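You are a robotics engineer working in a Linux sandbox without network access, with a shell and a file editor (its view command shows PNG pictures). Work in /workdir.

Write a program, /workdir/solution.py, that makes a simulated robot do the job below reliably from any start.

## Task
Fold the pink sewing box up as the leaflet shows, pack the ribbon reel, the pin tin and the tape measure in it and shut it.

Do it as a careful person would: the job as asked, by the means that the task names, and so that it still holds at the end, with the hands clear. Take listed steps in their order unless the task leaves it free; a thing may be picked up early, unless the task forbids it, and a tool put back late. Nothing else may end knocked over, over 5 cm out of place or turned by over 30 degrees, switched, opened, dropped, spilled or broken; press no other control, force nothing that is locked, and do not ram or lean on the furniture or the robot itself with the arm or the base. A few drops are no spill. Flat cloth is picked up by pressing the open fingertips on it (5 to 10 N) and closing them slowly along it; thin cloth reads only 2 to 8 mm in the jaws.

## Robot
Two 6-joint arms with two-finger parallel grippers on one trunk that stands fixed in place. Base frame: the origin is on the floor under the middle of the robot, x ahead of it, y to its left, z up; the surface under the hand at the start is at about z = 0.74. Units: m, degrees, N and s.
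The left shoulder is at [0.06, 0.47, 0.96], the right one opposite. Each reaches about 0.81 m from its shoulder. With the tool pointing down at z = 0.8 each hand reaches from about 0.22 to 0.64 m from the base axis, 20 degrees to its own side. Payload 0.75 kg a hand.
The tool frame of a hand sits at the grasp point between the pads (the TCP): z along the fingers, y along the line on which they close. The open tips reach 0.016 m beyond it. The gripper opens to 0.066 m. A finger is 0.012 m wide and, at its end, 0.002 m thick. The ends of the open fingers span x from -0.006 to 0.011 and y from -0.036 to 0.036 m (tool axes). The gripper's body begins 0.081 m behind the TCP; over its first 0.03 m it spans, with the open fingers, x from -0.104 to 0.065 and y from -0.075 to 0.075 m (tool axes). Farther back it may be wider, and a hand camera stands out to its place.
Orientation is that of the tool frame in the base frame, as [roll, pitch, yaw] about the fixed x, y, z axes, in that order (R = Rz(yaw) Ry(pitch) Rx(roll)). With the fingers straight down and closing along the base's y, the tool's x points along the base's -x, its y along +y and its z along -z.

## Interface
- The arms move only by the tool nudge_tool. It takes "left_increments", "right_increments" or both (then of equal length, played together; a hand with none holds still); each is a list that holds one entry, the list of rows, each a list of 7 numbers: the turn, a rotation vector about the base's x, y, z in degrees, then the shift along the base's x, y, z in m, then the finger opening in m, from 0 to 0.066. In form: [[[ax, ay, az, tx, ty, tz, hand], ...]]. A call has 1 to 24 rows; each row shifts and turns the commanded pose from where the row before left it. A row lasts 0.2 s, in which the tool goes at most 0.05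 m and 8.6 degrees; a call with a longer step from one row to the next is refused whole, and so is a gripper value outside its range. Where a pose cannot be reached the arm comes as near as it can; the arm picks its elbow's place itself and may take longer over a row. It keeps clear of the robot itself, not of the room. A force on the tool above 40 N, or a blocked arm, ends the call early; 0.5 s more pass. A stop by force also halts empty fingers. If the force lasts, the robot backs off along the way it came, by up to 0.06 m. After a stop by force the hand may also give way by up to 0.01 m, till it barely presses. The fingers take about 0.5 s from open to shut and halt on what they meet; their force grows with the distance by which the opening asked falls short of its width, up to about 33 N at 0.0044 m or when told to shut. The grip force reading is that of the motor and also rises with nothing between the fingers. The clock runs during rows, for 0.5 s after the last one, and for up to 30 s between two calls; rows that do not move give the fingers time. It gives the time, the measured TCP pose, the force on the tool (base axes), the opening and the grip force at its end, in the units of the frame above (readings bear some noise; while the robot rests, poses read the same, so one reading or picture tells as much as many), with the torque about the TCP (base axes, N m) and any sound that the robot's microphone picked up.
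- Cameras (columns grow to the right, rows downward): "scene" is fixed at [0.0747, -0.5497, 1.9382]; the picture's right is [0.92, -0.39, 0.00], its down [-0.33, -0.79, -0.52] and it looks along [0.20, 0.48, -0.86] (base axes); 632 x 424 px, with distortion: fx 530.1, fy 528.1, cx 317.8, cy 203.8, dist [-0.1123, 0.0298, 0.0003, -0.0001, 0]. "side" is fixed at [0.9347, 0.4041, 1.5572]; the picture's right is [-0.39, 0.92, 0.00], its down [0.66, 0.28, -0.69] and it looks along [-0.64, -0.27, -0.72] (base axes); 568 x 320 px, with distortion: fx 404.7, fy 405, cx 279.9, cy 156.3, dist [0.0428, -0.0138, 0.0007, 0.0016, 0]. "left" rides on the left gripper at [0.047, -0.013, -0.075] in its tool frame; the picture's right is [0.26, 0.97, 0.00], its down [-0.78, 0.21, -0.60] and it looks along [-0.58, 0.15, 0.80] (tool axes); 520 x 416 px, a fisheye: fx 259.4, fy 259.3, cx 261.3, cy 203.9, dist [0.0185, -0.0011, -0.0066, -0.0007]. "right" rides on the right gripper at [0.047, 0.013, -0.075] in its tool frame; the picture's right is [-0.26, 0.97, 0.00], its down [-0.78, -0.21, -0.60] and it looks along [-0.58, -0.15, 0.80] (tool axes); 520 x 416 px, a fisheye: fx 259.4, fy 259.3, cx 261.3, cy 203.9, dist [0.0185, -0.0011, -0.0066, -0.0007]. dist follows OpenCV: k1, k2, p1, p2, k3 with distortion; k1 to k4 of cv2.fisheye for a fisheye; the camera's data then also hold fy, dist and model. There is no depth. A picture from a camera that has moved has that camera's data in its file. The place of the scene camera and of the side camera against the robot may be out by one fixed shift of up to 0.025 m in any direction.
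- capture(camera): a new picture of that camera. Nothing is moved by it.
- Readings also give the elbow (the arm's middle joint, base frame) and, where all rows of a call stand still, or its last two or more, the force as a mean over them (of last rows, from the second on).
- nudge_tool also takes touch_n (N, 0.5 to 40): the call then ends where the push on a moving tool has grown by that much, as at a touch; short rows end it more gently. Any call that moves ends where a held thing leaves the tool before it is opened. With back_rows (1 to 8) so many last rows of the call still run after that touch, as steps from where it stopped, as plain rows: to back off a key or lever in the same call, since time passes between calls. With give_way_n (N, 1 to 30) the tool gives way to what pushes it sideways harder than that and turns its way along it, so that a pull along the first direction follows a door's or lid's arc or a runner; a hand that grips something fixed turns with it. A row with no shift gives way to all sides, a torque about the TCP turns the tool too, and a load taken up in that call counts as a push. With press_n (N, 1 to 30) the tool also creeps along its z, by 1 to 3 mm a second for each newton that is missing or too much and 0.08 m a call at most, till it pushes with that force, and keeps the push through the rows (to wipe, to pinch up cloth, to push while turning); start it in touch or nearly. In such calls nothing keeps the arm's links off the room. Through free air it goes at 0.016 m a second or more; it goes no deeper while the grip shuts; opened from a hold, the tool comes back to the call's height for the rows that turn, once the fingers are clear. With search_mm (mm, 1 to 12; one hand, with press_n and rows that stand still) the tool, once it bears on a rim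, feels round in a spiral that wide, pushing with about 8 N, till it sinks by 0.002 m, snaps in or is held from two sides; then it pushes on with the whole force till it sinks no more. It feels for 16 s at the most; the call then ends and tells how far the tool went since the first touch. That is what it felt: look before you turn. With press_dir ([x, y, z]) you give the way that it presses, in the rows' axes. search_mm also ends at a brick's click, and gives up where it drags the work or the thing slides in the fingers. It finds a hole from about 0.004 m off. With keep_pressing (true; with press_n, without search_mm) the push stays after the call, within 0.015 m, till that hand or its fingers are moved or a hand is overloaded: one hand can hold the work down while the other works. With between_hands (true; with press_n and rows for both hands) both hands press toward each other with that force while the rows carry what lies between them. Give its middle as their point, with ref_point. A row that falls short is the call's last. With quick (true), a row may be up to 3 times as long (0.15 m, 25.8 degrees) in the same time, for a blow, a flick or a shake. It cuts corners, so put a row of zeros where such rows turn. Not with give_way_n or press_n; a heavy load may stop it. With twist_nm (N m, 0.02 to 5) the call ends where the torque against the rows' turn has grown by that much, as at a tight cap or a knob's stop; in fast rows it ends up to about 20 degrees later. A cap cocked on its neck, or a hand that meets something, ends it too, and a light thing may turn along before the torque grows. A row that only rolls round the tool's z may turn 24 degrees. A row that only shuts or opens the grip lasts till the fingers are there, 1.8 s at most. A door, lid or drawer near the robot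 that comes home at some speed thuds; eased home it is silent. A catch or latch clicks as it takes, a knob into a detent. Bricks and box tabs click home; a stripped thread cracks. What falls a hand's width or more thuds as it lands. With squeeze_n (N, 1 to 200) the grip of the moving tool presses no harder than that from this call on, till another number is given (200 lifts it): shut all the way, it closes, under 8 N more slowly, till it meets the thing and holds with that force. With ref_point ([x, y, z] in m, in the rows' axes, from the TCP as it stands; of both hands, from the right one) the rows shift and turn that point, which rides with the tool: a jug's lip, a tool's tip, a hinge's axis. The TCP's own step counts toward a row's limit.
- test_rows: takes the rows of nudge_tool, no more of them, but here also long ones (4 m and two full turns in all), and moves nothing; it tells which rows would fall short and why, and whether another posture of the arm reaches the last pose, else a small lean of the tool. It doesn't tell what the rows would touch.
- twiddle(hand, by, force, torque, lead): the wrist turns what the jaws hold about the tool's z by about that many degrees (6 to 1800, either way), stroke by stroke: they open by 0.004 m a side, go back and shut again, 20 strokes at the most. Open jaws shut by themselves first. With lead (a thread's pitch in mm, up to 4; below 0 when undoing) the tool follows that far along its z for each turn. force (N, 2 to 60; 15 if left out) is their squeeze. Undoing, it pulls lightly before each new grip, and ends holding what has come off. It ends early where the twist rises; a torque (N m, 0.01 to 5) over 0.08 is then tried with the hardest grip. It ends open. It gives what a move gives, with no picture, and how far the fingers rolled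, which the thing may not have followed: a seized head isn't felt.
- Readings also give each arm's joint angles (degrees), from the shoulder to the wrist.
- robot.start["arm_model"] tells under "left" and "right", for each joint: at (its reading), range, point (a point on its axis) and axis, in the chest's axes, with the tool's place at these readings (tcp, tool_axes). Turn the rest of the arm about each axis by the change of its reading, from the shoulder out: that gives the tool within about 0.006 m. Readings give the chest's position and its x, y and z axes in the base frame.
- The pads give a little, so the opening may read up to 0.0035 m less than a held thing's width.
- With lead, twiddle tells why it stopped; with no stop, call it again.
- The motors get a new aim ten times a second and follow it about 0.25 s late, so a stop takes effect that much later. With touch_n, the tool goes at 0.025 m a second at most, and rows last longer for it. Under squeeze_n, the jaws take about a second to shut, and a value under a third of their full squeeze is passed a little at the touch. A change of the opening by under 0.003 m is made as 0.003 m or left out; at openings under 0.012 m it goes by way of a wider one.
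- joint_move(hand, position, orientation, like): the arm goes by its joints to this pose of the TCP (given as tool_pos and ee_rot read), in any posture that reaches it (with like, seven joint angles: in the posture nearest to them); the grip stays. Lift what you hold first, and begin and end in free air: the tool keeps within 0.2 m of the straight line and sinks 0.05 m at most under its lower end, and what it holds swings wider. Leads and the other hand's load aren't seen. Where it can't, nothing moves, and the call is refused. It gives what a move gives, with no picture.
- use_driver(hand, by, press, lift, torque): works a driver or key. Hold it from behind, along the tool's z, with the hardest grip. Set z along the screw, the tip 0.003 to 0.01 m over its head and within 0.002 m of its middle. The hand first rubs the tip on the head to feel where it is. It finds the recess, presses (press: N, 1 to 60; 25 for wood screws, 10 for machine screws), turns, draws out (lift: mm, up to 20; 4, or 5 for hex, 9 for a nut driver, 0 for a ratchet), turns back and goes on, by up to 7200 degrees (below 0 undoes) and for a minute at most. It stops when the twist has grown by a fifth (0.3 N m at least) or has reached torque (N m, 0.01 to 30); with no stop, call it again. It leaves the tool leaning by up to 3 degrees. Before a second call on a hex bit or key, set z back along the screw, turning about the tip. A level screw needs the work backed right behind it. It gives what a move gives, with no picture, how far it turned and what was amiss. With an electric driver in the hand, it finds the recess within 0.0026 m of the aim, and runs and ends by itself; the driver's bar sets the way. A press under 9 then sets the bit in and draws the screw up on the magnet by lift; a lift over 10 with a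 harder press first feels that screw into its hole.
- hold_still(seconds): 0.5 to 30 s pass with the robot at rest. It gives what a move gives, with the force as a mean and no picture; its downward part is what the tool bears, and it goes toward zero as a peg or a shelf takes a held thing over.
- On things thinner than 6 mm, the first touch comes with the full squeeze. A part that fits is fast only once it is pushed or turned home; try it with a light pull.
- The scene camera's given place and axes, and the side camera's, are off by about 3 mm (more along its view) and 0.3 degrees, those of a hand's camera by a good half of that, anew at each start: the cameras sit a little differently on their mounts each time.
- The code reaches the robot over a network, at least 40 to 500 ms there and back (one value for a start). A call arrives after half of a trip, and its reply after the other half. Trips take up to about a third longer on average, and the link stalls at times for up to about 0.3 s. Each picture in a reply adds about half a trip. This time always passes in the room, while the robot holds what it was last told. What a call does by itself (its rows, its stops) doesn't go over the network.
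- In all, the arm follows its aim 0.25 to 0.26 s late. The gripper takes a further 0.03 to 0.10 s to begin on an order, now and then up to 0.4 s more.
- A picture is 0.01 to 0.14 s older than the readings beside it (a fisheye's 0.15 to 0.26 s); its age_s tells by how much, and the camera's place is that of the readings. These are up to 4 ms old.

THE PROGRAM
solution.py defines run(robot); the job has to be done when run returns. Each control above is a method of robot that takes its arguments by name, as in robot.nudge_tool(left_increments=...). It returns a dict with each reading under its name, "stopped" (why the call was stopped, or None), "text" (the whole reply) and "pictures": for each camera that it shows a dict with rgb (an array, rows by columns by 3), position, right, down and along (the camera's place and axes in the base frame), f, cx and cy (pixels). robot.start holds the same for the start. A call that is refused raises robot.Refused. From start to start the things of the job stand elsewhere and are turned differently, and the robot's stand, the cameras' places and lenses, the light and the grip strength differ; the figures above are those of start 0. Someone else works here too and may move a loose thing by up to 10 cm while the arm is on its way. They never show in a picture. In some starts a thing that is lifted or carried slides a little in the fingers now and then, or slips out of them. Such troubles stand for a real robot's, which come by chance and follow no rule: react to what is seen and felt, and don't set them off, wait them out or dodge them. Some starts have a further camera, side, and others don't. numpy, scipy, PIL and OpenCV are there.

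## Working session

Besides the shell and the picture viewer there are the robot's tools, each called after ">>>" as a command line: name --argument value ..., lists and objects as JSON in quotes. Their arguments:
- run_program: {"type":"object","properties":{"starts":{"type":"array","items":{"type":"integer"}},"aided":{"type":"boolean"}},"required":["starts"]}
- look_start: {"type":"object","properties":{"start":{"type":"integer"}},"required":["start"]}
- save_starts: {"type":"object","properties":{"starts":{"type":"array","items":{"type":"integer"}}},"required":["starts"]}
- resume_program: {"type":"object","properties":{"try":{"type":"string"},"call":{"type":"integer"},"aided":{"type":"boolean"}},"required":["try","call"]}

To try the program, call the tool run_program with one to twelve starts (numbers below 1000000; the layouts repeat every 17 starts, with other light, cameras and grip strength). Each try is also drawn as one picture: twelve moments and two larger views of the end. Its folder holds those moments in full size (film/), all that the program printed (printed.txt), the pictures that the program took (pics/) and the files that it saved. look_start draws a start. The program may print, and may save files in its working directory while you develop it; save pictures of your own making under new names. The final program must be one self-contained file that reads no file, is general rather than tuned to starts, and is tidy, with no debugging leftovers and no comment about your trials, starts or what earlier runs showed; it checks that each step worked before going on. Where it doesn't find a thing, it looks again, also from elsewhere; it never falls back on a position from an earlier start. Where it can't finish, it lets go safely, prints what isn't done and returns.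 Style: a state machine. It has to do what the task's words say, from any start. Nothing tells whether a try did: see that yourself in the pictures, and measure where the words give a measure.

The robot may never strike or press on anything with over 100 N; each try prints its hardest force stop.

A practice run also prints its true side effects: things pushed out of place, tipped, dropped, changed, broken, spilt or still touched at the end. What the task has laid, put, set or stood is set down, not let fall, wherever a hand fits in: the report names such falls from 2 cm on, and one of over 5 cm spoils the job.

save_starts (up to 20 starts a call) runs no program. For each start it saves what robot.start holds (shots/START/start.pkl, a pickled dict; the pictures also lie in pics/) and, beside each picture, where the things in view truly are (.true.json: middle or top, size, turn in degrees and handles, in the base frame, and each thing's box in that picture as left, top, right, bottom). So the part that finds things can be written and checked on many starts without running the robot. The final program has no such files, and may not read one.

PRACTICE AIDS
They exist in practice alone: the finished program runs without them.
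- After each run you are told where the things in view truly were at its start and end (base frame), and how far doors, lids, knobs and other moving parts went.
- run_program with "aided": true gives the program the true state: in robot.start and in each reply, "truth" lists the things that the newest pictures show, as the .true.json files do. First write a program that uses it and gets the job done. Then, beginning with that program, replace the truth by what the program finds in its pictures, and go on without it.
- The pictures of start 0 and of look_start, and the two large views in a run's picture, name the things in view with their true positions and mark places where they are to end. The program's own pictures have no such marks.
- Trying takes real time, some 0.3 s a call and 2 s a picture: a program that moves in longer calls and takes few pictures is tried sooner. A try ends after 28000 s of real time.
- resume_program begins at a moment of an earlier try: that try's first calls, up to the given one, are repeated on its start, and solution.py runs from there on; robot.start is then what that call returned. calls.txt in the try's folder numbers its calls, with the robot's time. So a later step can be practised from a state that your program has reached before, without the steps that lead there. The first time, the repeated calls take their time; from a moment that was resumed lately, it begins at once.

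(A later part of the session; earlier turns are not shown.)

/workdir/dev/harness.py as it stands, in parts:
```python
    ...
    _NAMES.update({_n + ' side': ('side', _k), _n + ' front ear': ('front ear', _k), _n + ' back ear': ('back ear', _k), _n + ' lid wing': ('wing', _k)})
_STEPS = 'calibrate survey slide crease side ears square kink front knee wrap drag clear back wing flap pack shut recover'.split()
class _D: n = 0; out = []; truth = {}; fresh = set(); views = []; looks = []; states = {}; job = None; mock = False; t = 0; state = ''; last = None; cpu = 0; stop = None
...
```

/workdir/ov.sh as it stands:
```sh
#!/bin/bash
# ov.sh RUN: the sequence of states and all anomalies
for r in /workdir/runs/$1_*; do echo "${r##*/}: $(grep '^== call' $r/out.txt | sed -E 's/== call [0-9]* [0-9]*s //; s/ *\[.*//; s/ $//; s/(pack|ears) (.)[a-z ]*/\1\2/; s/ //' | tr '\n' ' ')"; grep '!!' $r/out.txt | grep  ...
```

>>> run_program --starts '[71,84,85,86,87,89,90,91,94,96,98,99]' --aided true

```text
start 71: the program ran to its end; ended at 868 s after 514 calls; force stops 0; side effects: none; picture: runs/055_start71/film.png
truly, at the start (base frame, m): pink sewing box middle [0.462, 0.097, 0.741], turned 13.0 degrees; ribbon reel middle [0.493, -0.229, 0.753], turned -60.0 degrees; pink sewing box inside top [0.461, 0.099, 0.743], turned 13.0 degrees; pin tin middle [0.428, -0.283, 0.753], turned -46.0 degrees; tape measure middle [0.365, -0.339, 0.753], turned -40.0 degrees; pink sewing box left side middle [0.348, 0.071, 0.741], turned to 0.0 degrees (shut 90.0, open 0.0); pink sewing box left front ear middle [0.375, -0.048, 0.741], turned to -0.0 degrees (shut 90.0, open 0.0); pink sewing box left back ear middle [0.322, 0.189, 0.741], turned to 0.0 degrees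 (shut 90.0, open 0.0); pink sewing box front wall middle [0.488, -0.021, 0.741], turned to -0.0 degrees (shut 90.0, open 0.0); pink sewing box wall top middle [0.495, -0.048, 0.741], turned to -0.0 degrees (shut 90.0, open 0.0); pink sewing box back wall middle [0.435, 0.215, 0.741], turned to -0.0 degrees (shut 90.0, open 0.0); pink sewing box inner wall middle [0.501, -0.075, 0.741], turned to 0.0 degrees (shut 90.0, open 0.0); pink sewing box right side middle [0.575, 0.123, 0.741], turned to 0.0 degrees (shut 90.0, open 0.0); pink sewing box right front ear middle [0.602, 0.003, 0.741], turned to -0.0 degrees (shut 90.0, open 0.0); notions tray middle [0.428, -0.283, 0.744], turned -50.0 degrees; pink sewing box left lid wing middle [0.305, 0.308, 0.741], turned to 0.0 degrees (shut 90.0, open 0.0)
truly, at the end (base frame, m): pink sewing box inside top [0.412, 0.042, 0.743], turned 10.0 degrees; notions tray middle [0.428, -0.283, 0.744], turned -50.0 degrees; pink sewing box lid middle [0.411, 0.045, 0.787], turned to 91.7 degrees (shut 90.0, open 0.0); pink sewing box left lid wing middle [0.325, 0.026, 0.768], turned to 87.9 degrees (shut 90.0, open 0.0); pink sewing box left side middle [0.322, 0.024, 0.766], turned to 89.4 degrees (shut 90.0, open 0.0); pink sewing box wall top middle [0.429, -0.052, 0.791], turned to 83.4 degrees (shut 90.0, open 0.0); pink sewing box back wall middle [0.395, 0.135, 0.766], turned to 90.3 degrees (shut 90.0, open 0.0); pink sewing box inner wall middle [0.428, -0.048, 0.767], turned to 95.7 degrees (shut 90.0, open 0.0); pink sewing box front wall middle [0.429, -0.055, 0.766], turned to 89.4 degrees (shut 90.0, open 0.0); pink sewing box right lid wing middle [0.498, 0.058, 0.768], turned to 87.9 degrees (shut 90.0, open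 0.0); pink sewing box right side middle [0.502, 0.057, 0.766], turned to 89.4 degrees (shut 90.0, open 0.0)
truly, parts that move: pink sewing box left side turns from 90 (shut) to 0 (open) degrees: 0 at the start, 0 to 146.6 on the way, 89.4 at the end; pink sewing box left front ear turns from 90 (shut) to 0 (open) degrees: -0 at the start, -27.9 to 147.5 on the way, 89.6 at the end; pink sewing box left back ear turns from 90 (shut) to 0 (open) degrees: 0 at the start, -27.9 to 153.7 on the way, 89.8 at the end; pink sewing box front wall turns from 90 (shut) to 0 (open) degrees: -0 at the start, -0 to 90.5 on the way, 89.4 at the end; pink sewing box wall top turns from 90 (shut) to 0 (open) degrees: -0 at the start, -0 to 102.2 on the way, 83.4 at the end; pink sewing box back wall turns from 90 (shut) to 0 (open) degrees: -0 at the start, -2.3 to 90.5 on the way, 90.3 at the end; pink sewing box inner wall turns from 90 (shut) to 0 (open) degrees: 0 at the start, 0 to 110 on the way, 95.7 at the end; pink sewing box right side turns from 90 (shut) to 0 (open) degrees: 0 at the start, 0 to 145.3 on the way, 89.4 at the end
The box is folded, packed and shut.

start 84: the program ran to its end; ended at 942 s after 564 calls; force stops 0; side effects: none; picture: runs/055_start84/film.png
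truly, at the start (base frame, m): pink sewing box middle [0.5, 0.267, 0.741], turned -9.0 degrees; ribbon reel middle [0.505, -0.165, 0.753], turned -133.0 degrees; pink sewing box inside top [0.5, 0.268, 0.743], turned -9.0 degrees; pin tin middle [0.434, -0.118, 0.753], turned -119.0 degrees; tape measure middle [0.362, -0.074, 0.753], turned -113.0 degrees; pink sewing box back wall middle [0.518, 0.387, 0.741], turned to -0.0 degrees (shut 90.0, open 0.0); pink sewing box left back ear middle [0.403, 0.403, 0.741], turned to 0.0 degrees (shut 90.0, open 0.0); notions tray middle [0.434, -0.118, 0.744], turned -123.0 degrees; pink sewing box left side middle [0.385, 0.284, 0.741], turned to 0.0 degrees (shut 90.0, open 0.0); pink sewing box lid middle [0.535, 0.501, 0.741], turned to 0.0 degrees (shut 90.0, open 0.0); pink sewing box left lid wing middle [0.431, 0.52, 0.741], turned to 0.0 degrees (shut 90.0, open 0.0); pink sewing box right back ear middle [0.633, 0.369, 0.741], turned to 0.0 degrees (shut 90.0, open 0.0); pink sewing box right side middle [0.615, 0.249, 0.741], turned to 0.0 degrees (shut 90.0, open 0.0); pink sewing box right lid wing middle [0.641, 0.489, 0.741], turned to 0.0 degrees (shut 90.0, open 0.0); pink sewing box front wall middle [0.482, 0.147, 0.741], turned to -0.0 degrees (shut 90.0, open 0.0); pink sewing box left front ear middle [0.367, 0.163, 0.741], turned to -0.0 degrees (shut 90.0, open 0.0)
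truly, at the end (base frame, m): pink sewing box middle [0.411, 0.129, 0.741], turned 10.0 degrees; pink sewing box inside top [0.411, 0.131, 0.743], turned 10.0 degrees; pink sewing box lid middle [0.41, 0.135, 0.788], turned to 92.1 degrees (shut 90.0, open 0.0); notions tray middle [0.431, -0.114, 0.744], turned -123.0 degrees; pink sewing box wall top middle [0.428, 0.038, 0.791], turned to 82.5 degrees (shut 90.0, open 0.0); pink sewing box left lid wing middle [0.324, 0.116, 0.768], turned to 87.8 degrees (shut 90.0, open 0.0); pink sewing box left side middle [0.321, 0.113, 0.766], turned to 89.4 degrees (shut 90.0, open 0.0); pink sewing box front wall middle [0.429, 0.034, 0.766], turned to 89.5 degrees (shut 90.0, open 0.0); pink sewing box inner wall middle [0.427, 0.041, 0.767], turned to 96.6 degrees (shut 90.0, open 0.0); pink sewing box lid flap middle [0.427, 0.045, 0.765], turned to 88.1 degrees (shut 90.0, open 0.0); pink sewing box left back ear middle [0.331, 0.21, 0.766], turned to 89.6 degrees (shut 90.0, open 0.0); pink sewing box back wall middle [0.393, 0.225, 0.766], turned to 89.7 degrees (shut 90.0, open 0.0); pink sewing box right lid wing middle [0.497, 0.148, 0.768], turned to 87.9 degrees (shut 90.0, open 0.0); pink sewing box right side middle [0.501, 0.146, 0.766], turned to 89.7 degrees (shut 90.0, open 0.0)
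truly, parts that move: pink sewing box back wall turns from 90 (shut) to 0 (open) degrees: -0 at the start, -2.4 to 90.5 on the way, 89.7 at the end; pink sewing box left back ear turns from 90 (shut) to 0 (open) degrees: 0 at the start, -14.9 to 152.7 on the way, 89.6 at the end; pink sewing box left side turns from 90 (shut) to 0 (open) degrees: 0 at the start, 0 to 141.7 on the way, 89.4 at the end; pink sewing box lid turns from 90 (shut) to 0 (open) degrees: 0 at the start, -1.2 to 92.1 on the way, 92.1 at the end; pink sewing box left lid wing turns from 90 (shut) to 0 (open) degrees: 0 at the start, 0 to 146.9 on the way, 87.8 at the end; pink sewing box right back ear turns from 90 (shut) to 0 (open) degrees: 0 at the start, -27.9 to 159.2 on the way, 93.3 at the end; pink sewing box right side turns from 90 (shut) to 0 (open) degrees: 0 at the start, 0 to 146.6 on the way, 89.7 at the end; pink sewing box right lid wing turns from 90 (shut) to 0 (open) degrees: 0 at the start, 0 to 146.4 on the way, 87.9 at the end
The box is folded, packed and shut.

start 85: the program ran to its end; ended at 939 s after 543 calls; force stops 0; side effects: none; picture: runs/055_start85/film.png
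truly, at the start (base frame, m): pink sewing box middle [0.34, 0.191, 0.741], turned 9.0 degrees; ribbon reel middle [0.507, -0.129, 0.753], turned -59.0 degrees; pink sewing box inside top [0.339, 0.193, 0.743], turned 9.0 degrees; pin tin middle [0.443, -0.184, 0.753], turned -45.0 degrees; tape measure middle [0.381, -0.241, 0.753], turned -39.0 degrees; pink sewing box front wall middle [0.359, 0.071, 0.741], turned to -0.0 degrees (shut 90.0, open 0.0); pink sewing box wall top middle [0.363, 0.044, 0.741], turned to -0.0 degrees (shut 90.0, open 0.0); pink sewing box left front ear middle [0.244, 0.052, 0.741], turned to -0.0 degrees (shut 90.0, open 0.0); pink sewing box inner wall middle [0.367, 0.017, 0.741], turned to 0.0 degrees (shut 90.0, open 0.0); pink sewing box left side middle [0.225, 0.173, 0.741], turned to 0.0 degrees (shut 90.0, open 0.0); pink sewing box right front ear middle [0.473, 0.088, 0.741], turned to -0.0 degrees (shut 90.0, open 0.0); pink sewing box right side middle [0.454, 0.209, 0.741], turned to 0.0 degrees (shut 90.0, open 0.0); pink sewing box back wall middle [0.321, 0.311, 0.741], turned to -0.0 degrees (shut 90.0, open 0.0); pink sewing box left back ear middle [0.206, 0.292, 0.741], turned to 0.0 degrees (shut 90.0, open 0.0); notions tray middle [0.443, -0.184, 0.744], turned -49.0 degrees; pink sewing box right back ear middle [0.435, 0.328, 0.741], turned to 0.0 degrees (shut 90.0, open 0.0)
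truly, at the end (base frame, m): pink sewing box inside top [0.388, 0.073, 0.743], turned 10.0 degrees; notions tray middle [0.443, -0.183, 0.744], turned -47.0 degrees; pink sewing box lid middle [0.387, 0.076, 0.787], turned to 92.5 degrees (shut 90.0, open 0.0); pink sewing box wall top middle [0.405, -0.021, 0.791], turned to 81.6 degrees (shut 90.0, open 0.0); pink sewing box left lid wing middle [0.302, 0.058, 0.768], turned to 87.9 degrees (shut 90.0, open 0.0); pink sewing box left side middle [0.298, 0.055, 0.766], turned to 90.0 degrees (shut 90.0, open 0.0); pink sewing box left back ear middle [0.309, 0.152, 0.766], turned to 90.1 degrees (shut 90.0, open 0.0); pink sewing box front wall middle [0.405, -0.024, 0.766], turned to 89.5 degrees (shut 90.0, open 0.0); pink sewing box inner wall middle [0.404, -0.017, 0.767], turned to 97.4 degrees (shut 90.0, open 0.0); pink sewing box back wall middle [0.372, 0.166, 0.766], turned to 89.6 degrees (shut 90.0, open 0.0); pink sewing box right lid wing middle [0.474, 0.089, 0.768], turned to 87.9 degrees (shut 90.0, open 0.0); pink sewing box right side middle [0.479, 0.087, 0.766], turned to 89.5 degrees (shut 90.0, open 0.0); red test lead middle [0.724, -0.191, 0.758]; yellow test lead middle [0.728, -0.169, 0.753]; blue test lead middle [0.733, -0.21, 0.754]; black test lead middle [0.737, -0.271, 0.758]
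truly, parts that move: pink sewing box front wall turns from 90 (shut) to 0 (open) degrees: -0 at the start, -0 to 90.5 on the way, 89.5 at the end; pink sewing box wall top turns from 90 (shut) to 0 (open) degrees: -0 at the start, -0 to 101.4 on the way, 81.6 at the end; pink sewing box left front ear turns from 90 (shut) to 0 (open) degrees: -0 at the start, -46.1 to 133.7 on the way, 89.6 at the end; pink sewing box inner wall turns from 90 (shut) to 0 (open) degrees: 0 at the start, 0 to 109.6 on the way, 97.4 at the end; pink sewing box left side turns from 90 (shut) to 0 (open) degrees: 0 at the start, 0 to 151.1 on the way, 90 at the end; pink sewing box right front ear turns from 90 (shut) to 0 (open) degrees: -0 at the start, -24 to 139.9 on the way, 89.6 at the end; pink sewing box right side turns from 90 (shut) to 0 (open) degrees: 0 at the start, 0 to 144.7 on the way, 89.5 at the end; pink sewing box back wall turns from 90 (shut) to 0 (open) degrees: -0 at the start, -2.3 to 90.5 on the way, 89.6 at the end
The box is folded, packed and shut.

start 86: the program ran to its end; ended at 940 s after 511 calls; force stops 0; side effects: none; picture: runs/055_start86/film.png
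truly, at the start (base frame, m): pink sewing box middle [0.434, 0.162, 0.741], turned 10.0 degrees; ribbon reel middle [0.472, -0.26, 0.753], turned 107.0 degrees; pink sewing box inside top [0.434, 0.164, 0.743], turned 10.0 degrees; pin tin middle [0.548, -0.222, 0.753], turned 121.0 degrees; tape measure middle [0.623, -0.182, 0.753], turned 127.0 degrees; pink sewing box left front ear middle [0.34, 0.022, 0.741], turned to -0.0 degrees (shut 90.0, open 0.0); pink sewing box left side middle [0.319, 0.142, 0.741], turned to 0.0 degrees (shut 90.0, open 0.0); pink sewing box front wall middle [0.454, 0.042, 0.741], turned to -0.0 degrees (shut 90.0, open 0.0); pink sewing box wall top middle [0.459, 0.015, 0.741], turned to -0.0 degrees (shut 90.0, open 0.0); pink sewing box inner wall middle [0.463, -0.012, 0.741], turned to 0.0 degrees (shut 90.0, open 0.0); notions tray middle [0.548, -0.222, 0.744], turned 117.0 degrees; pink sewing box left back ear middle [0.299, 0.261, 0.741], turned to 0.0 degrees (shut 90.0, open 0.0); pink sewing box right front ear middle [0.569, 0.06, 0.741], turned to -0.0 degrees (shut 90.0, open 0.0); pink sewing box back wall middle [0.414, 0.281, 0.741], turned to -0.0 degrees (shut 90.0, open 0.0); pink sewing box right side middle [0.548, 0.181, 0.741], turned to 0.0 degrees (shut 90.0, open 0.0); pink sewing box right back ear middle [0.528, 0.3, 0.741], turned to 0.0 degrees (shut 90.0, open 0.0)
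truly, at the end (base frame, m): pink sewing box inside top [0.405, 0.052, 0.743], turned 12.0 degrees; pink sewing box lid middle [0.404, 0.056, 0.787], turned to 92.5 degrees (shut 90.0, open 0.0); pink sewing box left lid wing middle [0.319, 0.035, 0.768], turned to 87.9 degrees (shut 90.0, open 0.0); pink sewing box left side middle [0.316, 0.031, 0.766], turned to 89.9 degrees (shut 90.0, open 0.0); pink sewing box wall top middle [0.425, -0.041, 0.791], turned to 80.9 degrees (shut 90.0, open 0.0); pink sewing box back wall middle [0.385, 0.145, 0.766], turned to 89.6 degrees (shut 90.0, open 0.0); pink sewing box inner wall middle [0.425, -0.037, 0.767], turned to 98.2 degrees (shut 90.0, open 0.0); pink sewing box front wall middle [0.426, -0.044, 0.766], turned to 89.5 degrees (shut 90.0, open 0.0); notions tray middle [0.548, -0.222, 0.744], turned 117.0 degrees; pink sewing box right side middle [0.495, 0.07, 0.766], turned to 89.9 degrees (shut 90.0, open 0.0); sewing box leaflet middle [0.739, 0.17, 0.873], turned -89.0 degrees
truly, parts that move: pink sewing box left front ear turns from 90 (shut) to 0 (open) degrees: -0 at the start, -27.9 to 141 on the way, 89.6 at the end; pink sewing box left side turns from 90 (shut) to 0 (open) degrees: 0 at the start, 0 to 146.5 on the way, 89.9 at the end; pink sewing box front wall turns from 90 (shut) to 0 (open) degrees: -0 at the start, -0 to 90.5 on the way, 89.5 at the end; pink sewing box wall top turns from 90 (shut) to 0 (open) degrees: -0 at the start, -0 to 97.1 on the way, 80.9 at the end; pink sewing box inner wall turns from 90 (shut) to 0 (open) degrees: 0 at the start, 0 to 110 on the way, 98.2 at the end; pink sewing box left back ear turns from 90 (shut) to 0 (open) degrees: 0 at the start, -27.9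 to 153.8 on the way, 90 at the end; pink sewing box right front ear turns from 90 (shut) to 0 (open) degrees: -0 at the start, -27.9 to 143.2 on the way, 89.6 at the end; pink sewing box back wall turns from 90 (shut) to 0 (open) degrees: -0 at the start, -2.3 to 90.5 on the way, 89.6 at the end
The box is folded, packed and shut.

start 87: the program ran to its end; ended at 859 s after 494 calls; force stops 0; side effects: none; picture: runs/055_start87/film.png
truly, at the start (base frame, m): pink sewing box middle [0.386, 0.127, 0.741], turned -16.0 degrees; ribbon reel middle [0.514, -0.287, 0.753], turned -111.0 degrees; pink sewing box inside top [0.387, 0.129, 0.743], turned -16.0 degrees; pin tin middle [0.431, -0.272, 0.753], turned -97.0 degrees; tape measure middle [0.347, -0.258, 0.753], turned -91.0 degrees; pink sewing box front wall middle [0.352, 0.011, 0.741], turned to -0.0 degrees (shut 90.0, open 0.0); pink sewing box wall top middle [0.344, -0.016, 0.741], turned to -0.0 degrees (shut 90.0, open 0.0); pink sewing box left front ear middle [0.24, 0.042, 0.741], turned to -0.0 degrees (shut 90.0, open 0.0); pink sewing box left side middle [0.275, 0.16, 0.741], turned to 0.0 degrees (shut 90.0, open 0.0); pink sewing box inner wall middle [0.336, -0.043, 0.741], turned to 0.0 degrees (shut 90.0, open 0.0); pink sewing box right front ear middle [0.463, -0.023, 0.741], turned to -0.0 degrees (shut 90.0, open 0.0); pink sewing box right side middle [0.498, 0.094, 0.741], turned to 0.0 degrees (shut 90.0, open 0.0); pink sewing box back wall middle [0.42, 0.243, 0.741], turned to -0.0 degrees (shut 90.0, open 0.0); notions tray middle [0.431, -0.272, 0.744], turned -101.0 degrees; pink sewing box left back ear middle [0.309, 0.275, 0.741], turned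 to 0.0 degrees (shut 90.0, open 0.0); pink sewing box right back ear middle [0.531, 0.21, 0.741], turned to 0.0 degrees (shut 90.0, open 0.0)
truly, at the end (base frame, m): pink sewing box inside top [0.405, 0.05, 0.743], turned 11.0 degrees; notions tray middle [0.43, -0.272, 0.744], turned -101.0 degrees; pink sewing box lid middle [0.405, 0.053, 0.787], turned to 91.7 degrees (shut 90.0, open 0.0); pink sewing box left lid wing middle [0.319, 0.034, 0.768], turned to 88.0 degrees (shut 90.0, open 0.0); pink sewing box left side middle [0.316, 0.031, 0.766], turned to 90.5 degrees (shut 90.0, open 0.0); pink sewing box wall top middle [0.423, -0.043, 0.791], turned to 84.9 degrees (shut 90.0, open 0.0); pink sewing box back wall middle [0.388, 0.143, 0.766], turned to 90.4 degrees (shut 90.0, open 0.0); pink sewing box inner wall middle [0.422, -0.04, 0.767], turned to 94.2 degrees (shut 90.0, open 0.0); pink sewing box front wall middle [0.424, -0.047, 0.766], turned to 89.4 degrees (shut 90.0, open 0.0); pink sewing box right side middle [0.495, 0.066, 0.766], turned to 90.0 degrees (shut 90.0, open 0.0); sewing box leaflet middle [0.736, 0.11, 0.873], turned -87.0 degrees; red test lead middle [0.769, -0.29, 0.758]
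truly, parts that move: pink sewing box front wall turns from 90 (shut) to 0 (open) degrees: -0 at the start, -0.1 to 91 on the way, 89.4 at the end; pink sewing box wall top turns from 90 (shut) to 0 (open) degrees: -0 at the start, -0 to 98.6 on the way, 84.9 at the end; pink sewing box left front ear turns from 90 (shut) to 0 (open) degrees: -0 at the start, -31.4 to 142.2 on the way, 89.6 at the end; pink sewing box left side turns from 90 (shut) to 0 (open) degrees: 0 at the start, 0 to 147.5 on the way, 90.5 at the end; pink sewing box inner wall turns from 90 (shut) to 0 (open) degrees: 0 at the start, 0 to 109.7 on the way, 94.2 at the end; pink sewing box right front ear turns from 90 (shut) to 0 (open) degrees: -0 at the start, -27.1 to 140.2 on the way, 89.6 at the end; pink sewing box right side turns from 90 (shut) to 0 (open) degrees: 0 at the start, 0 to 145.9 on the way, 90 at the end; pink sewing box back wall turns from 90 (shut) to 0 (open) degrees: -0 at the start, -2.8 to 90.5 on the way, 90.4 at the end
The box is folded, packed and shut.

start 89: the program ran to its end; ended at 1049 s after 504 calls; force stops 0; side effects: none; picture: runs/055_start89/film.png
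truly, at the start (base frame, m): pink sewing box middle [0.326, 0.126, 0.741], turned 20.0 degrees; ribbon reel middle [0.433, -0.242, 0.753], turned -54.0 degrees; pink sewing box inside top [0.326, 0.128, 0.743], turned 20.0 degrees; pin tin middle [0.373, -0.303, 0.753], turned -40.0 degrees; tape measure middle [0.316, -0.365, 0.753], turned -34.0 degrees; notions tray middle [0.373, -0.303, 0.744], turned -44.0 degrees; pink sewing box front wall middle [0.368, 0.012, 0.741], turned to -0.0 degrees (shut 90.0, open 0.0); pink sewing box wall top middle [0.378, -0.014, 0.741], turned to -0.0 degrees (shut 90.0, open 0.0); pink sewing box inner wall middle [0.387, -0.04, 0.741], turned to 0.0 degrees (shut 90.0, open 0.0); pink sewing box left front ear middle [0.259, -0.029, 0.741], turned to -0.0 degrees (shut 90.0, open 0.0); pink sewing box right front ear middle [0.477, 0.051, 0.741], turned to -0.0 degrees (shut 90.0, open 0.0); pink sewing box left side middle [0.217, 0.086, 0.741], turned to 0.0 degrees (shut 90.0, open 0.0); pink sewing box right side middle [0.436, 0.166, 0.741], turned to 0.0 degrees (shut 90.0, open 0.0); pink sewing box back wall middle [0.285, 0.24, 0.741], turned to -0.0 degrees (shut 90.0, open 0.0); sewing box leaflet middle [0.663, 0.067, 0.873], turned -80.0 degrees; pink sewing box left back ear middle [0.176, 0.2, 0.741], turned to 0.0 degrees (shut 90.0, open 0.0)
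truly, at the end (base frame, m): pink sewing box inside top [0.371, 0.043, 0.743], turned 7.0 degrees; notions tray middle [0.373, -0.303, 0.744], turned -44.0 degrees; pink sewing box lid middle [0.371, 0.047, 0.787], turned to 93.5 degrees (shut 90.0, open 0.0); pink sewing box left lid wing middle [0.284, 0.034, 0.768], turned to 87.9 degrees (shut 90.0, open 0.0); pink sewing box left side middle [0.28, 0.029, 0.766], turned to 89.5 degrees (shut 90.0, open 0.0); pink sewing box wall top middle [0.383, -0.052, 0.791], turned to 82.7 degrees (shut 90.0, open 0.0); pink sewing box back wall middle [0.359, 0.138, 0.766], turned to 88.6 degrees (shut 90.0, open 0.0); pink sewing box inner wall middle [0.383, -0.048, 0.767], turned to 96.4 degrees (shut 90.0, open 0.0); pink sewing box front wall middle [0.384, -0.055, 0.766], turned to 89.5 degrees (shut 90.0, open 0.0); pink sewing box right back ear middle [0.423, 0.142, 0.766], turned to 89.5 degrees (shut 90.0, open 0.0); pink sewing box right side middle [0.462, 0.053, 0.766], turned to 90.3 degrees (shut 90.0, open 0.0); red test lead middle [0.702, -0.304, 0.758]; yellow test lead middle [0.709, -0.284, 0.753]; blue test lead middle [0.709, -0.325, 0.754]; sewing box leaflet middle [0.663, 0.067, 0.873], turned -80.0 degrees; black test lead middle [0.705, -0.386, 0.758]
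truly, parts that move: pink sewing box front wall turns from 90 (shut) to 0 (open) degrees: -0 at the start, -0 to 90.4 on the way, 89.5 at the end; pink sewing box wall top turns from 90 (shut) to 0 (open) degrees: -0 at the start, -0 to 101 on the way, 82.7 at the end; pink sewing box inner wall turns from 90 (shut) to 0 (open) degrees: 0 at the start, 0 to 107 on the way, 96.4 at the end; pink sewing box left front ear turns from 90 (shut) to 0 (open) degrees: -0 at the start, -23.1 to 144 on the way, 89.6 at the end; pink sewing box right front ear turns from 90 (shut) to 0 (open) degrees: -0 at the start, -35.5 to 132 on the way, 89.6 at the end; pink sewing box left side turns from 90 (shut) to 0 (open) degrees: 0 at the start, 0 to 144.4 on the way, 89.5 at the end; pink sewing box right side turns from 90 (shut) to 0 (open) degrees: 0 at the start, 0 to 148.5 on the way, 90.3 at the end; pink sewing box back wall turns from 90 (shut) to 0 (open) degrees: -0 at the start, -2.3 to 90.5 on the way, 88.6 at the end
The box is folded, packed and shut.

start 90: the program ran to its end; ended at 996 s after 508 calls; force stops 0; side effects: none; picture: runs/055_start90/film.png
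truly, at the start (base frame, m): pink sewing box middle [0.355, 0.1, 0.741], turned 15.0 degrees; ribbon reel middle [0.288, -0.29, 0.753], turned 64.0 degrees; pink sewing box inside top [0.354, 0.101, 0.743], turned 15.0 degrees; pin tin middle [0.37, -0.313, 0.753], turned 78.0 degrees; tape measure middle [0.452, -0.333, 0.753], turned 84.0 degrees; pink sewing box front wall middle [0.386, -0.017, 0.741], turned to -0.0 degrees (shut 90.0, open 0.0); pink sewing box wall top middle [0.394, -0.044, 0.741], turned to -0.0 degrees (shut 90.0, open 0.0); notions tray middle [0.37, -0.313, 0.744], turned 74.0 degrees; pink sewing box left front ear middle [0.275, -0.049, 0.741], turned to -0.0 degrees (shut 90.0, open 0.0); pink sewing box left side middle [0.242, 0.069, 0.741], turned to 0.0 degrees (shut 90.0, open 0.0); pink sewing box inner wall middle [0.401, -0.071, 0.741], turned to 0.0 degrees (shut 90.0, open 0.0); pink sewing box right front ear middle [0.499, 0.012, 0.741], turned to -0.0 degrees (shut 90.0, open 0.0); pink sewing box right side middle [0.467, 0.13, 0.741], turned to 0.0 degrees (shut 90.0, open 0.0); pink sewing box back wall middle [0.323, 0.217, 0.741], turned to -0.0 degrees (shut 90.0, open 0.0); pink sewing box left back ear middle [0.211, 0.186, 0.741], turned to 0.0 degrees (shut 90.0, open 0.0); pink sewing box right back ear middle [0.435, 0.247, 0.741], turned to 0.0 degrees (shut 90.0, open 0.0)
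truly, at the end (base frame, m): pink sewing box inside top [0.396, 0.053, 0.743], turned 11.0 degrees; notions tray middle [0.37, -0.313, 0.744], turned 74.0 degrees; pink sewing box lid middle [0.396, 0.056, 0.787], turned to 92.4 degrees (shut 90.0, open 0.0); pink sewing box left lid wing middle [0.31, 0.037, 0.768], turned to 87.9 degrees (shut 90.0, open 0.0); pink sewing box left side middle [0.307, 0.033, 0.766], turned to 89.8 degrees (shut 90.0, open 0.0); pink sewing box wall top middle [0.415, -0.041, 0.791], turned to 81.5 degrees (shut 90.0, open 0.0); pink sewing box back wall middle [0.378, 0.146, 0.766], turned to 89.6 degrees (shut 90.0, open 0.0); pink sewing box inner wall middle [0.414, -0.037, 0.767], turned to 97.6 degrees (shut 90.0, open 0.0); pink sewing box front wall middle [0.415, -0.044, 0.766], turned to 89.5 degrees (shut 90.0, open 0.0); pink sewing box right lid wing middle [0.482, 0.071, 0.768], turned to 87.9 degrees (shut 90.0, open 0.0); pink sewing box right side middle [0.487, 0.069, 0.766], turned to 89.5 degrees (shut 90.0, open 0.0); red test lead middle [0.74, -0.324, 0.758]; yellow test lead middle [0.747, -0.304, 0.753]; sewing box leaflet middle [0.717, 0.112, 0.873], turned -83.0 degrees; blue test lead middle [0.746, -0.345, 0.754]; black test lead middle [0.742, -0.406, 0.758]
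truly, parts that move: pink sewing box front wall turns from 90 (shut) to 0 (open) degrees: -0 at the start, -0 to 90.5 on the way, 89.5 at the end; pink sewing box wall top turns from 90 (shut) to 0 (open) degrees: -0 at the start, -0 to 98.4 on the way, 81.5 at the end; pink sewing box left front ear turns from 90 (shut) to 0 (open) degrees: -0 at the start, -32.7 to 140.1 on the way, 89.6 at the end; pink sewing box left side turns from 90 (shut) to 0 (open) degrees: 0 at the start, 0 to 147.8 on the way, 89.8 at the end; pink sewing box inner wall turns from 90 (shut) to 0 (open) degrees: 0 at the start, 0 to 109.8 on the way, 97.6 at the end; pink sewing box right front ear turns from 90 (shut) to 0 (open) degrees: -0 at the start, -27.9 to 141.9 on the way, 89.6 at the end; pink sewing box right side turns from 90 (shut) to 0 (open) degrees: 0 at the start, 0 to 146.5 on the way, 89.5 at the end; pink sewing box back wall turns from 90 (shut) to 0 (open) degrees: -0 at the start, -2.3 to 90.5 on the way, 89.6 at the end
The box is folded, packed and shut.

start 91: the program ran to its end; ended at 1156 s after 601 calls; force stops 0; side effects: none; picture: runs/055_start91/film.png
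truly, at the start (base frame, m): pink sewing box middle [0.477, 0.201, 0.741], turned -2.0 degrees; ribbon reel middle [0.358, -0.129, 0.753], turned 55.0 degrees; pink sewing box inside top [0.477, 0.203, 0.743], turned -2.0 degrees; pin tin middle [0.435, -0.164, 0.753], turned 69.0 degrees; tape measure middle [0.513, -0.197, 0.753], turned 75.0 degrees; notions tray middle [0.435, -0.164, 0.744], turned 65.0 degrees; pink sewing box left front ear middle [0.357, 0.084, 0.741], turned to -0.0 degrees (shut 90.0, open 0.0); pink sewing box left side middle [0.361, 0.206, 0.741], turned to 0.0 degrees (shut 90.0, open 0.0); pink sewing box inner wall middle [0.471, 0.025, 0.741], turned to 0.0 degrees (shut 90.0, open 0.0); pink sewing box wall top middle [0.472, 0.052, 0.741], turned to -0.0 degrees (shut 90.0, open 0.0); pink sewing box front wall middle [0.473, 0.08, 0.741], turned to -0.0 degrees (shut 90.0, open 0.0); pink sewing box left back ear middle [0.366, 0.327, 0.741], turned to 0.0 degrees (shut 90.0, open 0.0); pink sewing box back wall middle [0.482, 0.323, 0.741], turned to -0.0 degrees (shut 90.0, open 0.0); pink sewing box right front ear middle [0.589, 0.075, 0.741], turned to -0.0 degrees (shut 90.0, open 0.0); pink sewing box right side middle [0.593, 0.197, 0.741], turned to 0.0 degrees (shut 90.0, open 0.0); pink sewing box left lid wing middle [0.381, 0.446, 0.741], turned to 0.0 degrees (shut 90.0, open 0.0)
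truly, at the end (base frame, m): pink sewing box inside top [0.413, 0.065, 0.743], turned 9.0 degrees; pink sewing box wall top middle [0.429, -0.029, 0.791], turned to 81.6 degrees (shut 90.0, open 0.0); pink sewing box lid middle [0.412, 0.068, 0.787], turned to 92.8 degrees (shut 90.0, open 0.0); notions tray middle [0.433, -0.161, 0.744], turned 66.0 degrees; pink sewing box left lid wing middle [0.326, 0.051, 0.768], turned to 87.9 degrees (shut 90.0, open 0.0); pink sewing box left side middle [0.323, 0.048, 0.766], turned to 89.5 degrees (shut 90.0, open 0.0); pink sewing box front wall middle [0.429, -0.033, 0.766], turned to 89.5 degrees (shut 90.0, open 0.0); pink sewing box inner wall middle [0.428, -0.026, 0.767], turned to 97.5 degrees (shut 90.0, open 0.0); pink sewing box lid flap middle [0.427, -0.022, 0.764], turned to 87.3 degrees (shut 90.0, open 0.0); pink sewing box left back ear middle [0.335, 0.144, 0.766], turned to 90.5 degrees (shut 90.0, open 0.0); pink sewing box back wall middle [0.397, 0.159, 0.766], turned to 89.3 degrees (shut 90.0, open 0.0); pink sewing box right side middle [0.504, 0.078, 0.766], turned to 89.5 degrees (shut 90.0, open 0.0)
truly, parts that move: pink sewing box left front ear turns from 90 (shut) to 0 (open) degrees: -0 at the start, -22 to 148.5 on the way, 89.6 at the end; pink sewing box left side turns from 90 (shut) to 0 (open) degrees: 0 at the start, 0 to 144 on the way, 89.5 at the end; pink sewing box inner wall turns from 90 (shut) to 0 (open) degrees: 0 at the start, 0 to 109.7 on the way, 97.5 at the end; pink sewing box wall top turns from 90 (shut) to 0 (open) degrees: -0 at the start, -0 to 97.1 on the way, 81.6 at the end; pink sewing box front wall turns from 90 (shut) to 0 (open) degrees: -0 at the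 start, -0 to 90.5 on the way, 89.5 at the end; pink sewing box left back ear turns from 90 (shut) to 0 (open) degrees: 0 at the start, -22 to 154.6 on the way, 90.5 at the end; pink sewing box back wall turns from 90 (shut) to 0 (open) degrees: -0 at the start, -2.3 to 90.5 on the way, 89.3 at the end; pink sewing box right front ear turns from 90 (shut) to 0 (open) degrees: -0 at the start, -21.5 to 140.4 on the way, 89.6 at the end
The box is folded, packed and shut.

start 94: the program ran to its end; ended at 950 s after 517 calls; force stops 0; side effects: none; picture: runs/055_start94/film.png
truly, at the start (base frame, m): pink sewing box middle [0.355, 0.049, 0.741], turned -3.0 degrees; ribbon reel middle [0.357, -0.297, 0.753], turned 52.0 degrees; pink sewing box inside top [0.355, 0.051, 0.743], turned -3.0 degrees; pin tin middle [0.432, -0.336, 0.753], turned 66.0 degrees; tape measure middle [0.508, -0.373, 0.753], turned 72.0 degrees; notions tray middle [0.432, -0.336, 0.744], turned 62.0 degrees; pink sewing box front wall middle [0.348, -0.072, 0.741], turned to -0.0 degrees (shut 90.0, open 0.0); pink sewing box wall top middle [0.347, -0.1, 0.741], turned to -0.0 degrees (shut 90.0, open 0.0); pink sewing box right side middle [0.471, 0.043, 0.741], turned to 0.0 degrees (shut 90.0, open 0.0); pink sewing box left side middle [0.239, 0.055, 0.741], turned to 0.0 degrees (shut 90.0, open 0.0); pink sewing box inner wall middle [0.346, -0.127, 0.741], turned to 0.0 degrees (shut 90.0, open 0.0); pink sewing box right front ear middle [0.464, -0.079, 0.741], turned to -0.0 degrees (shut 90.0, open 0.0); pink sewing box left front ear middle [0.232, -0.067, 0.741], turned to -0.0 degrees (shut 90.0, open 0.0); pink sewing box back wall middle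 [0.361, 0.17, 0.741], turned to -0.0 degrees (shut 90.0, open 0.0); pink sewing box right back ear middle [0.476, 0.164, 0.741], turned to 0.0 degrees (shut 90.0, open 0.0); pink sewing box left back ear middle [0.245, 0.176, 0.741], turned to 0.0 degrees (shut 90.0, open 0.0)
truly, at the end (base frame, m): pink sewing box inside top [0.398, 0.053, 0.743], turned 11.0 degrees; pink sewing box lid middle [0.397, 0.057, 0.787], turned to 92.0 degrees (shut 90.0, open 0.0); notions tray middle [0.432, -0.336, 0.744], turned 63.0 degrees; pink sewing box left lid wing middle [0.311, 0.038, 0.768], turned to 87.9 degrees (shut 90.0, open 0.0); pink sewing box left side middle [0.308, 0.035, 0.766], turned to 89.4 degrees (shut 90.0, open 0.0); pink sewing box wall top middle [0.415, -0.04, 0.791], turned to 81.2 degrees (shut 90.0, open 0.0); pink sewing box back wall middle [0.381, 0.147, 0.766], turned to 90.1 degrees (shut 90.0, open 0.0); pink sewing box inner wall middle [0.415, -0.036, 0.767], turned to 97.8 degrees (shut 90.0, open 0.0); pink sewing box lid flap middle [0.414, -0.033, 0.764], turned to 88.3 degrees (shut 90.0, open 0.0); pink sewing box front wall middle [0.416, -0.043, 0.766], turned to 89.5 degrees (shut 90.0, open 0.0); pink sewing box right lid wing middle [0.484, 0.07, 0.768], turned to 87.9 degrees (shut 90.0, open 0.0); pink sewing box right side middle [0.488, 0.069, 0.766], turned to 89.7 degrees (shut 90.0, open 0.0); sewing box leaflet middle [0.679, 0.109, 0.873], turned -106.0 degrees; red test lead middle [0.719, -0.312, 0.758]; yellow test lead middle [0.725, -0.291, 0.753]; blue test lead middle [0.726, -0.332, 0.754]
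truly, parts that move: pink sewing box front wall turns from 90 (shut) to 0 (open) degrees: -0 at the start, -0.1 to 90.5 on the way, 89.5 at the end; pink sewing box wall top turns from 90 (shut) to 0 (open) degrees: -0 at the start, -0 to 97.6 on the way, 81.2 at the end; pink sewing box right side turns from 90 (shut) to 0 (open) degrees: 0 at the start, 0 to 146.6 on the way, 89.7 at the end; pink sewing box left side turns from 90 (shut) to 0 (open) degrees: 0 at the start, 0 to 143.2 on the way, 89.4 at the end; pink sewing box inner wall turns from 90 (shut) to 0 (open) degrees: 0 at the start, 0 to 109.4 on the way, 97.8 at the end; pink sewing box right front ear turns from 90 (shut) to 0 (open) degrees: -0 at the start, -27.9 to 137 on the way, 89.6 at the end; pink sewing box left front ear turns from 90 (shut) to 0 (open) degrees: -0 at the start, -19.7 to 146.8 on the way, 89.6 at the end; pink sewing box back wall turns from 90 (shut) to 0 (open) degrees: -0 at the start, -2.2 to 90.5 on the way, 90.1 at the end
The box is folded, packed and shut.

start 96: the program ran to its end; ended at 1038 s after 541 calls; force stops 0; side effects: none; picture: runs/055_start96/film.png
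truly, at the start (base frame, m): pink sewing box middle [0.459, 0.173, 0.741], turned -8.0 degrees; ribbon reel middle [0.335, -0.174, 0.753], turned 77.0 degrees; pink sewing box inside top [0.46, 0.174, 0.743], turned -8.0 degrees; pin tin middle [0.419, -0.179, 0.753], turned 91.0 degrees; tape measure middle [0.504, -0.181, 0.753], turned 97.0 degrees; notions tray middle [0.419, -0.179, 0.744], turned 87.0 degrees; pink sewing box left front ear middle [0.328, 0.066, 0.741], turned to -0.0 degrees (shut 90.0, open 0.0); pink sewing box inner wall middle [0.436, -0.002, 0.741], turned to 0.0 degrees (shut 90.0, open 0.0); pink sewing box left side middle [0.344, 0.188, 0.741], turned to 0.0 degrees (shut 90.0, open 0.0); pink sewing box front wall middle [0.444, 0.052, 0.741], turned to -0.0 degrees (shut 90.0, open 0.0); pink sewing box wall top middle [0.44, 0.025, 0.741], turned to -0.0 degrees (shut 90.0, open 0.0); pink sewing box left back ear middle [0.36, 0.307, 0.741], turned to 0.0 degrees (shut 90.0, open 0.0); pink sewing box right front ear middle [0.558, 0.036, 0.741], turned to -0.0 degrees (shut 90.0, open 0.0); pink sewing box back wall middle [0.475, 0.293, 0.741], turned to -0.0 degrees (shut 90.0, open 0.0); pink sewing box right side middle [0.575, 0.157, 0.741], turned to 0.0 degrees (shut 90.0, open 0.0); pink sewing box right back ear middle [0.59, 0.277, 0.741], turned to 0.0 degrees (shut 90.0, open 0.0)
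truly, at the end (base frame, m): pink sewing box inside top [0.404, 0.07, 0.743], turned 12.0 degrees; pink sewing box lid middle [0.403, 0.073, 0.787], turned to 91.9 degrees (shut 90.0, open 0.0); notions tray middle [0.42, -0.177, 0.744], turned 87.0 degrees; pink sewing box left lid wing middle [0.318, 0.053, 0.768], turned to 87.9 degrees (shut 90.0, open 0.0); pink sewing box left side middle [0.314, 0.05, 0.766], turned to 89.4 degrees (shut 90.0, open 0.0); pink sewing box wall top middle [0.423, -0.023, 0.791], turned to 81.3 degrees (shut 90.0, open 0.0); pink sewing box back wall middle [0.385, 0.163, 0.766], turned to 90.2 degrees (shut 90.0, open 0.0); pink sewing box inner wall middle [0.422, -0.02, 0.767], turned to 97.8 degrees (shut 90.0, open 0.0); pink sewing box front wall middle [0.424, -0.027, 0.766], turned to 89.5 degrees (shut 90.0, open 0.0); pink sewing box right side middle [0.494, 0.087, 0.766], turned to 89.5 degrees (shut 90.0, open 0.0)
truly, parts that move: pink sewing box left front ear turns from 90 (shut) to 0 (open) degrees: -0 at the start, -13.5 to 152 on the way, 89.6 at the end; pink sewing box inner wall turns from 90 (shut) to 0 (open) degrees: 0 at the start, 0 to 109.5 on the way, 97.8 at the end; pink sewing box left side turns from 90 (shut) to 0 (open) degrees: 0 at the start, 0 to 141 on the way, 89.4 at the end; pink sewing box front wall turns from 90 (shut) to 0 (open) degrees: -0 at the start, -0.1 to 90.8 on the way, 89.5 at the end; pink sewing box wall top turns from 90 (shut) to 0 (open) degrees: -0 at the start, -0 to 98.2 on the way, 81.3 at the end; pink sewing box left back ear turns from 90 (shut) to 0 (open) degrees: 0 at the start, -13.5 to 153.3 on the way, 89.9 at the end; pink sewing box right front ear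 turns from 90 (shut) to 0 (open) degrees: -0 at the start, -24.9 to 135.4 on the way, 89.6 at the end; pink sewing box back wall turns from 90 (shut) to 0 (open) degrees: -0 at the start, -2.3 to 90.5 on the way, 90.2 at the end
The box is folded, packed and shut.

start 98: the program ran to its end; ended at 965 s after 562 calls; force stops 0; side effects: none; picture: runs/055_start98/film.png
truly, at the start (base frame, m): pink sewing box middle [0.35, 0.156, 0.741], turned 28.0 degrees; ribbon reel middle [0.476, -0.2, 0.753], turned -51.0 degrees; pink sewing box inside top [0.349, 0.158, 0.743], turned 28.0 degrees; pin tin middle [0.42, -0.264, 0.753], turned -37.0 degrees; tape measure middle [0.367, -0.33, 0.753], turned -31.0 degrees; pink sewing box front wall middle [0.407, 0.049, 0.741], turned to -0.0 degrees (shut 90.0, open 0.0); pink sewing box wall top middle [0.42, 0.025, 0.741], turned to -0.0 degrees (shut 90.0, open 0.0); pink sewing box left side middle [0.247, 0.102, 0.741], turned to 0.0 degrees (shut 90.0, open 0.0); pink sewing box left front ear middle [0.305, -0.006, 0.741], turned to -0.0 degrees (shut 90.0, open 0.0); pink sewing box inner wall middle [0.433, 0.0, 0.741], turned to 0.0 degrees (shut 90.0, open 0.0); pink sewing box right side middle [0.452, 0.211, 0.741], turned to 0.0 degrees (shut 90.0, open 0.0); pink sewing box right front ear middle [0.51, 0.103, 0.741], turned to -0.0 degrees (shut 90.0, open 0.0); notions tray middle [0.42, -0.264, 0.744], turned -41.0 degrees; pink sewing box back wall middle [0.293, 0.263, 0.741], turned to -0.0 degrees (shut 90.0, open 0.0); pink sewing box left back ear middle [0.191, 0.208, 0.741], turned to 0.0 degrees (shut 90.0, open 0.0); pink sewing box right back ear middle [0.395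, 0.317, 0.741], turned to 0.0 degrees (shut 90.0, open 0.0)
truly, at the end (base frame, m): pink sewing box inside top [0.392, 0.056, 0.743], turned 7.0 degrees; notions tray middle [0.42, -0.264, 0.744], turned -41.0 degrees; pink sewing box lid middle [0.391, 0.059, 0.787], turned to 91.9 degrees (shut 90.0, open 0.0); pink sewing box left lid wing middle [0.305, 0.045, 0.768], turned to 87.9 degrees (shut 90.0, open 0.0); pink sewing box left side middle [0.301, 0.043, 0.766], turned to 89.5 degrees (shut 90.0, open 0.0); pink sewing box wall top middle [0.404, -0.039, 0.791], turned to 80.7 degrees (shut 90.0, open 0.0); pink sewing box back wall middle [0.38, 0.15, 0.766], turned to 90.2 degrees (shut 90.0, open 0.0); pink sewing box inner wall middle [0.403, -0.035, 0.767], turned to 98.3 degrees (shut 90.0, open 0.0); pink sewing box front wall middle [0.404, -0.042, 0.766], turned to 89.5 degrees (shut 90.0, open 0.0); pink sewing box right lid wing middle [0.479, 0.067, 0.768], turned to 87.9 degrees (shut 90.0, open 0.0); pink sewing box right side middle [0.483, 0.066, 0.766], turned to 89.5 degrees (shut 90.0, open 0.0); red test lead middle [0.733, -0.26, 0.758]; blue test lead middle [0.74, -0.28, 0.754]; black test lead middle [0.737, -0.341, 0.758]; yellow test lead middle [0.74, -0.239, 0.753]; sewing box leaflet middle [0.693, 0.181, 0.873], turned -103.0 degrees
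truly, parts that move: pink sewing box front wall turns from 90 (shut) to 0 (open) degrees: -0 at the start, -0 to 90.5 on the way, 89.5 at the end; pink sewing box wall top turns from 90 (shut) to 0 (open) degrees: -0 at the start, -0 to 96.9 on the way, 80.7 at the end; pink sewing box left side turns from 90 (shut) to 0 (open) degrees: 0 at the start, 0 to 145.5 on the way, 89.5 at the end; pink sewing box left front ear turns from 90 (shut) to 0 (open) degrees: -0 at the start, -26.3 to 140 on the way, 89.6 at the end; pink sewing box inner wall turns from 90 (shut) to 0 (open) degrees: 0 at the start, 0 to 109.3 on the way, 98.3 at the end; pink sewing box right side turns from 90 (shut) to 0 (open) degrees: 0 at the start, 0 to 145.2 on the way, 89.5 at the end; pink sewing box right front ear turns from 90 (shut) to 0 (open) degrees: -0 at the start, -25.1 to 141.6 on the way, 89.6 at the end; pink sewing box back wall turns from 90 (shut) to 0 (open) degrees: -0 at the start, -2.4 to 90.5 on the way, 90.2 at the end
The box is folded, packed and shut.

start 99: the program ran to its end; ended at 999 s after 545 calls; force stops 0; side effects: none; picture: runs/055_start99/film.png
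truly, at the start (base frame, m): pink sewing box middle [0.478, 0.197, 0.741], turned -1.0 degrees; ribbon reel middle [0.31, -0.194, 0.753], turned 94.0 degrees; pink sewing box inside top [0.478, 0.198, 0.743], turned -1.0 degrees; pin tin middle [0.393, -0.173, 0.753], turned 108.0 degrees; tape measure middle [0.474, -0.15, 0.753], turned 114.0 degrees; notions tray middle [0.393, -0.173, 0.744], turned 104.0 degrees; pink sewing box left front ear middle [0.359, 0.077, 0.741], turned to -0.0 degrees (shut 90.0, open 0.0); pink sewing box left side middle [0.362, 0.199, 0.741], turned to 0.0 degrees (shut 90.0, open 0.0); pink sewing box front wall middle [0.475, 0.075, 0.741], turned to -0.0 degrees (shut 90.0, open 0.0); pink sewing box wall top middle [0.474, 0.047, 0.741], turned to -0.0 degrees (shut 90.0, open 0.0); pink sewing box inner wall middle [0.474, 0.02, 0.741], turned to 0.0 degrees (shut 90.0, open 0.0); pink sewing box left back ear middle [0.364, 0.32, 0.741], turned to 0.0 degrees (shut 90.0, open 0.0); pink sewing box back wall middle [0.48, 0.318, 0.741], turned to -0.0 degrees (shut 90.0, open 0.0); pink sewing box right front ear middle [0.591, 0.072, 0.741], turned to -0.0 degrees (shut 90.0, open 0.0); pink sewing box right side middle [0.594, 0.194, 0.741], turned to 0.0 degrees (shut 90.0, open 0.0); pink sewing box left lid wing middle [0.377, 0.439, 0.741], turned to 0.0 degrees (shut 90.0, open 0.0)
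truly, at the end (base frame, m): pink sewing box inside top [0.404, 0.065, 0.743], turned 12.0 degrees; pink sewing box lid middle [0.403, 0.068, 0.787], turned to 92.3 degrees (shut 90.0, open 0.0); notions tray middle [0.393, -0.173, 0.744], turned 104.0 degrees; pink sewing box left lid wing middle [0.318, 0.047, 0.768], turned to 87.9 degrees (shut 90.0, open 0.0); pink sewing box left side middle [0.314, 0.044, 0.766], turned to 89.5 degrees (shut 90.0, open 0.0); pink sewing box wall top middle [0.423, -0.029, 0.791], turned to 81.9 degrees (shut 90.0, open 0.0); pink sewing box back wall middle [0.384, 0.157, 0.766], turned to 89.8 degrees (shut 90.0, open 0.0); pink sewing box inner wall middle [0.423, -0.025, 0.767], turned to 97.2 degrees (shut 90.0, open 0.0); pink sewing box front wall middle [0.424, -0.032, 0.766], turned to 89.5 degrees (shut 90.0, open 0.0); pink sewing box right side middle [0.494, 0.082, 0.766], turned to 89.6 degrees (shut 90.0, open 0.0)
truly, parts that move: pink sewing box left front ear turns from 90 (shut) to 0 (open) degrees: -0 at the start, -25.9 to 142.7 on the way, 89.6 at the end; pink sewing box left side turns from 90 (shut) to 0 (open) degrees: 0 at the start, 0 to 145.4 on the way, 89.5 at the end; pink sewing box front wall turns from 90 (shut) to 0 (open) degrees: -0 at the start, -0 to 90.5 on the way, 89.5 at the end; pink sewing box wall top turns from 90 (shut) to 0 (open) degrees: -0 at the start, -0.5 to 98.6 on the way, 81.9 at the end; pink sewing box inner wall turns from 90 (shut) to 0 (open) degrees: 0 at the start, -0.4 to 110 on the way, 97.2 at the end; pink sewing box left back ear turns from 90 (shut) to 0 (open) degrees: 0 at the start, -25.9 to 150 on the way, 89.6 at the end; pink sewing box back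 wall turns from 90 (shut) to 0 (open) degrees: -0 at the start, -2.3 to 90.5 on the way, 89.8 at the end; pink sewing box right front ear turns from 90 (shut) to 0 (open) degrees: -0 at the start, -27.4 to 137.8 on the way, 89.6 at the end
The box is folded, packed and shut.
```

```bash
cd /workdir && ./ov.sh 055 | sed 's/calibrate survey //; s/slide/s/g; s/wing1 wing-1 flap packr packp packt shut/…/' | cut -c1-200; grep -h "?? TEXT" runs/055_*/out.txt | sed -E 's/TEXT [0-9]+//; s/[0-9.]+/#/g' | sort | uniq -c | sort -rn | head -12 | cut -c1-300
```

```text
055_start71: s crease-1 s crease1 side1 s side-1 s earsb earsf square1 kink front knee s s wrap back … 
055_start84: drag s s s crease-1 s crease1 side1 s side-1 s earsb earsf square1 kink front knee s s wrap back … clear drag 
   !! STOP 381 
055_start85: drag s crease-1 s crease1 side1 s side-1 s s earsb earsf square1 kink front knee s s wrap back … drag 
055_start86: s crease-1 s crease1 side1 s side-1 s earsb earsf square1 kink front knee s s wrap back … 
055_start87: s s crease-1 crease1 side1 side-1 s s earsb earsf square1 kink front knee s s wrap back … 
055_start89: s crease-1 s crease1 side1 s side-1 s s earsb earsf kink front knee s s wrap back … 
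055_start90: s crease-1 crease1 side1 side-1 s s earsb earsf square1 kink front knee s s wrap back … 
055_start91: drag s s crease-1 s s crease1 side1 s side-1 s s earsb earsb earsf square1 kink front knee s s wrap back … clear drag 
055_start94: s s crease-1 crease1 side1 side-1 s s earsb earsf square1 square-1 kink front knee s s wrap back … 
055_start96: s s crease-1 s s crease1 side1 s side-1 s earsb earsf square1 square-1 kink front knee s s wrap back … 
   choose knee:1438 left [-10 10 1] 1 reach 
   choose plan_carry<pack:1646 right [-177 32 -10 46 235] 2 things 
   choose plan_carry<pack:1650 right [-178 32 -10 46 235] 2 things 
055_start98: s s crease-1 s crease1 side1 s side-1 s s earsb earsf square1 kink kink front knee s s wrap back … 
055_start99: s s crease-1 s crease1 side1 s side-1 s s earsb earsf square1 kink kink front knee s s wrap back … 
   !! STOP 387 
   2218    ??  left joints allow a turn about the tool's z of: [#, -#]
   1721    ??  right joints allow a turn about the tool's z of: [#, -#]
    258    ??  left joints allow a turn about the tool's z of: [#, -#] | right joints allow a turn about the tool's z of: [#, -#]
      1    ??  right joints allow a turn about the tool's z of: [#, #]
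      1    ??  right hand out of reach, approached as far as the arm can: row # (row #: the arm would meet the robot's body; short by # m and # degrees) | right joints allow a turn about the tool's z of: [#, #]
```

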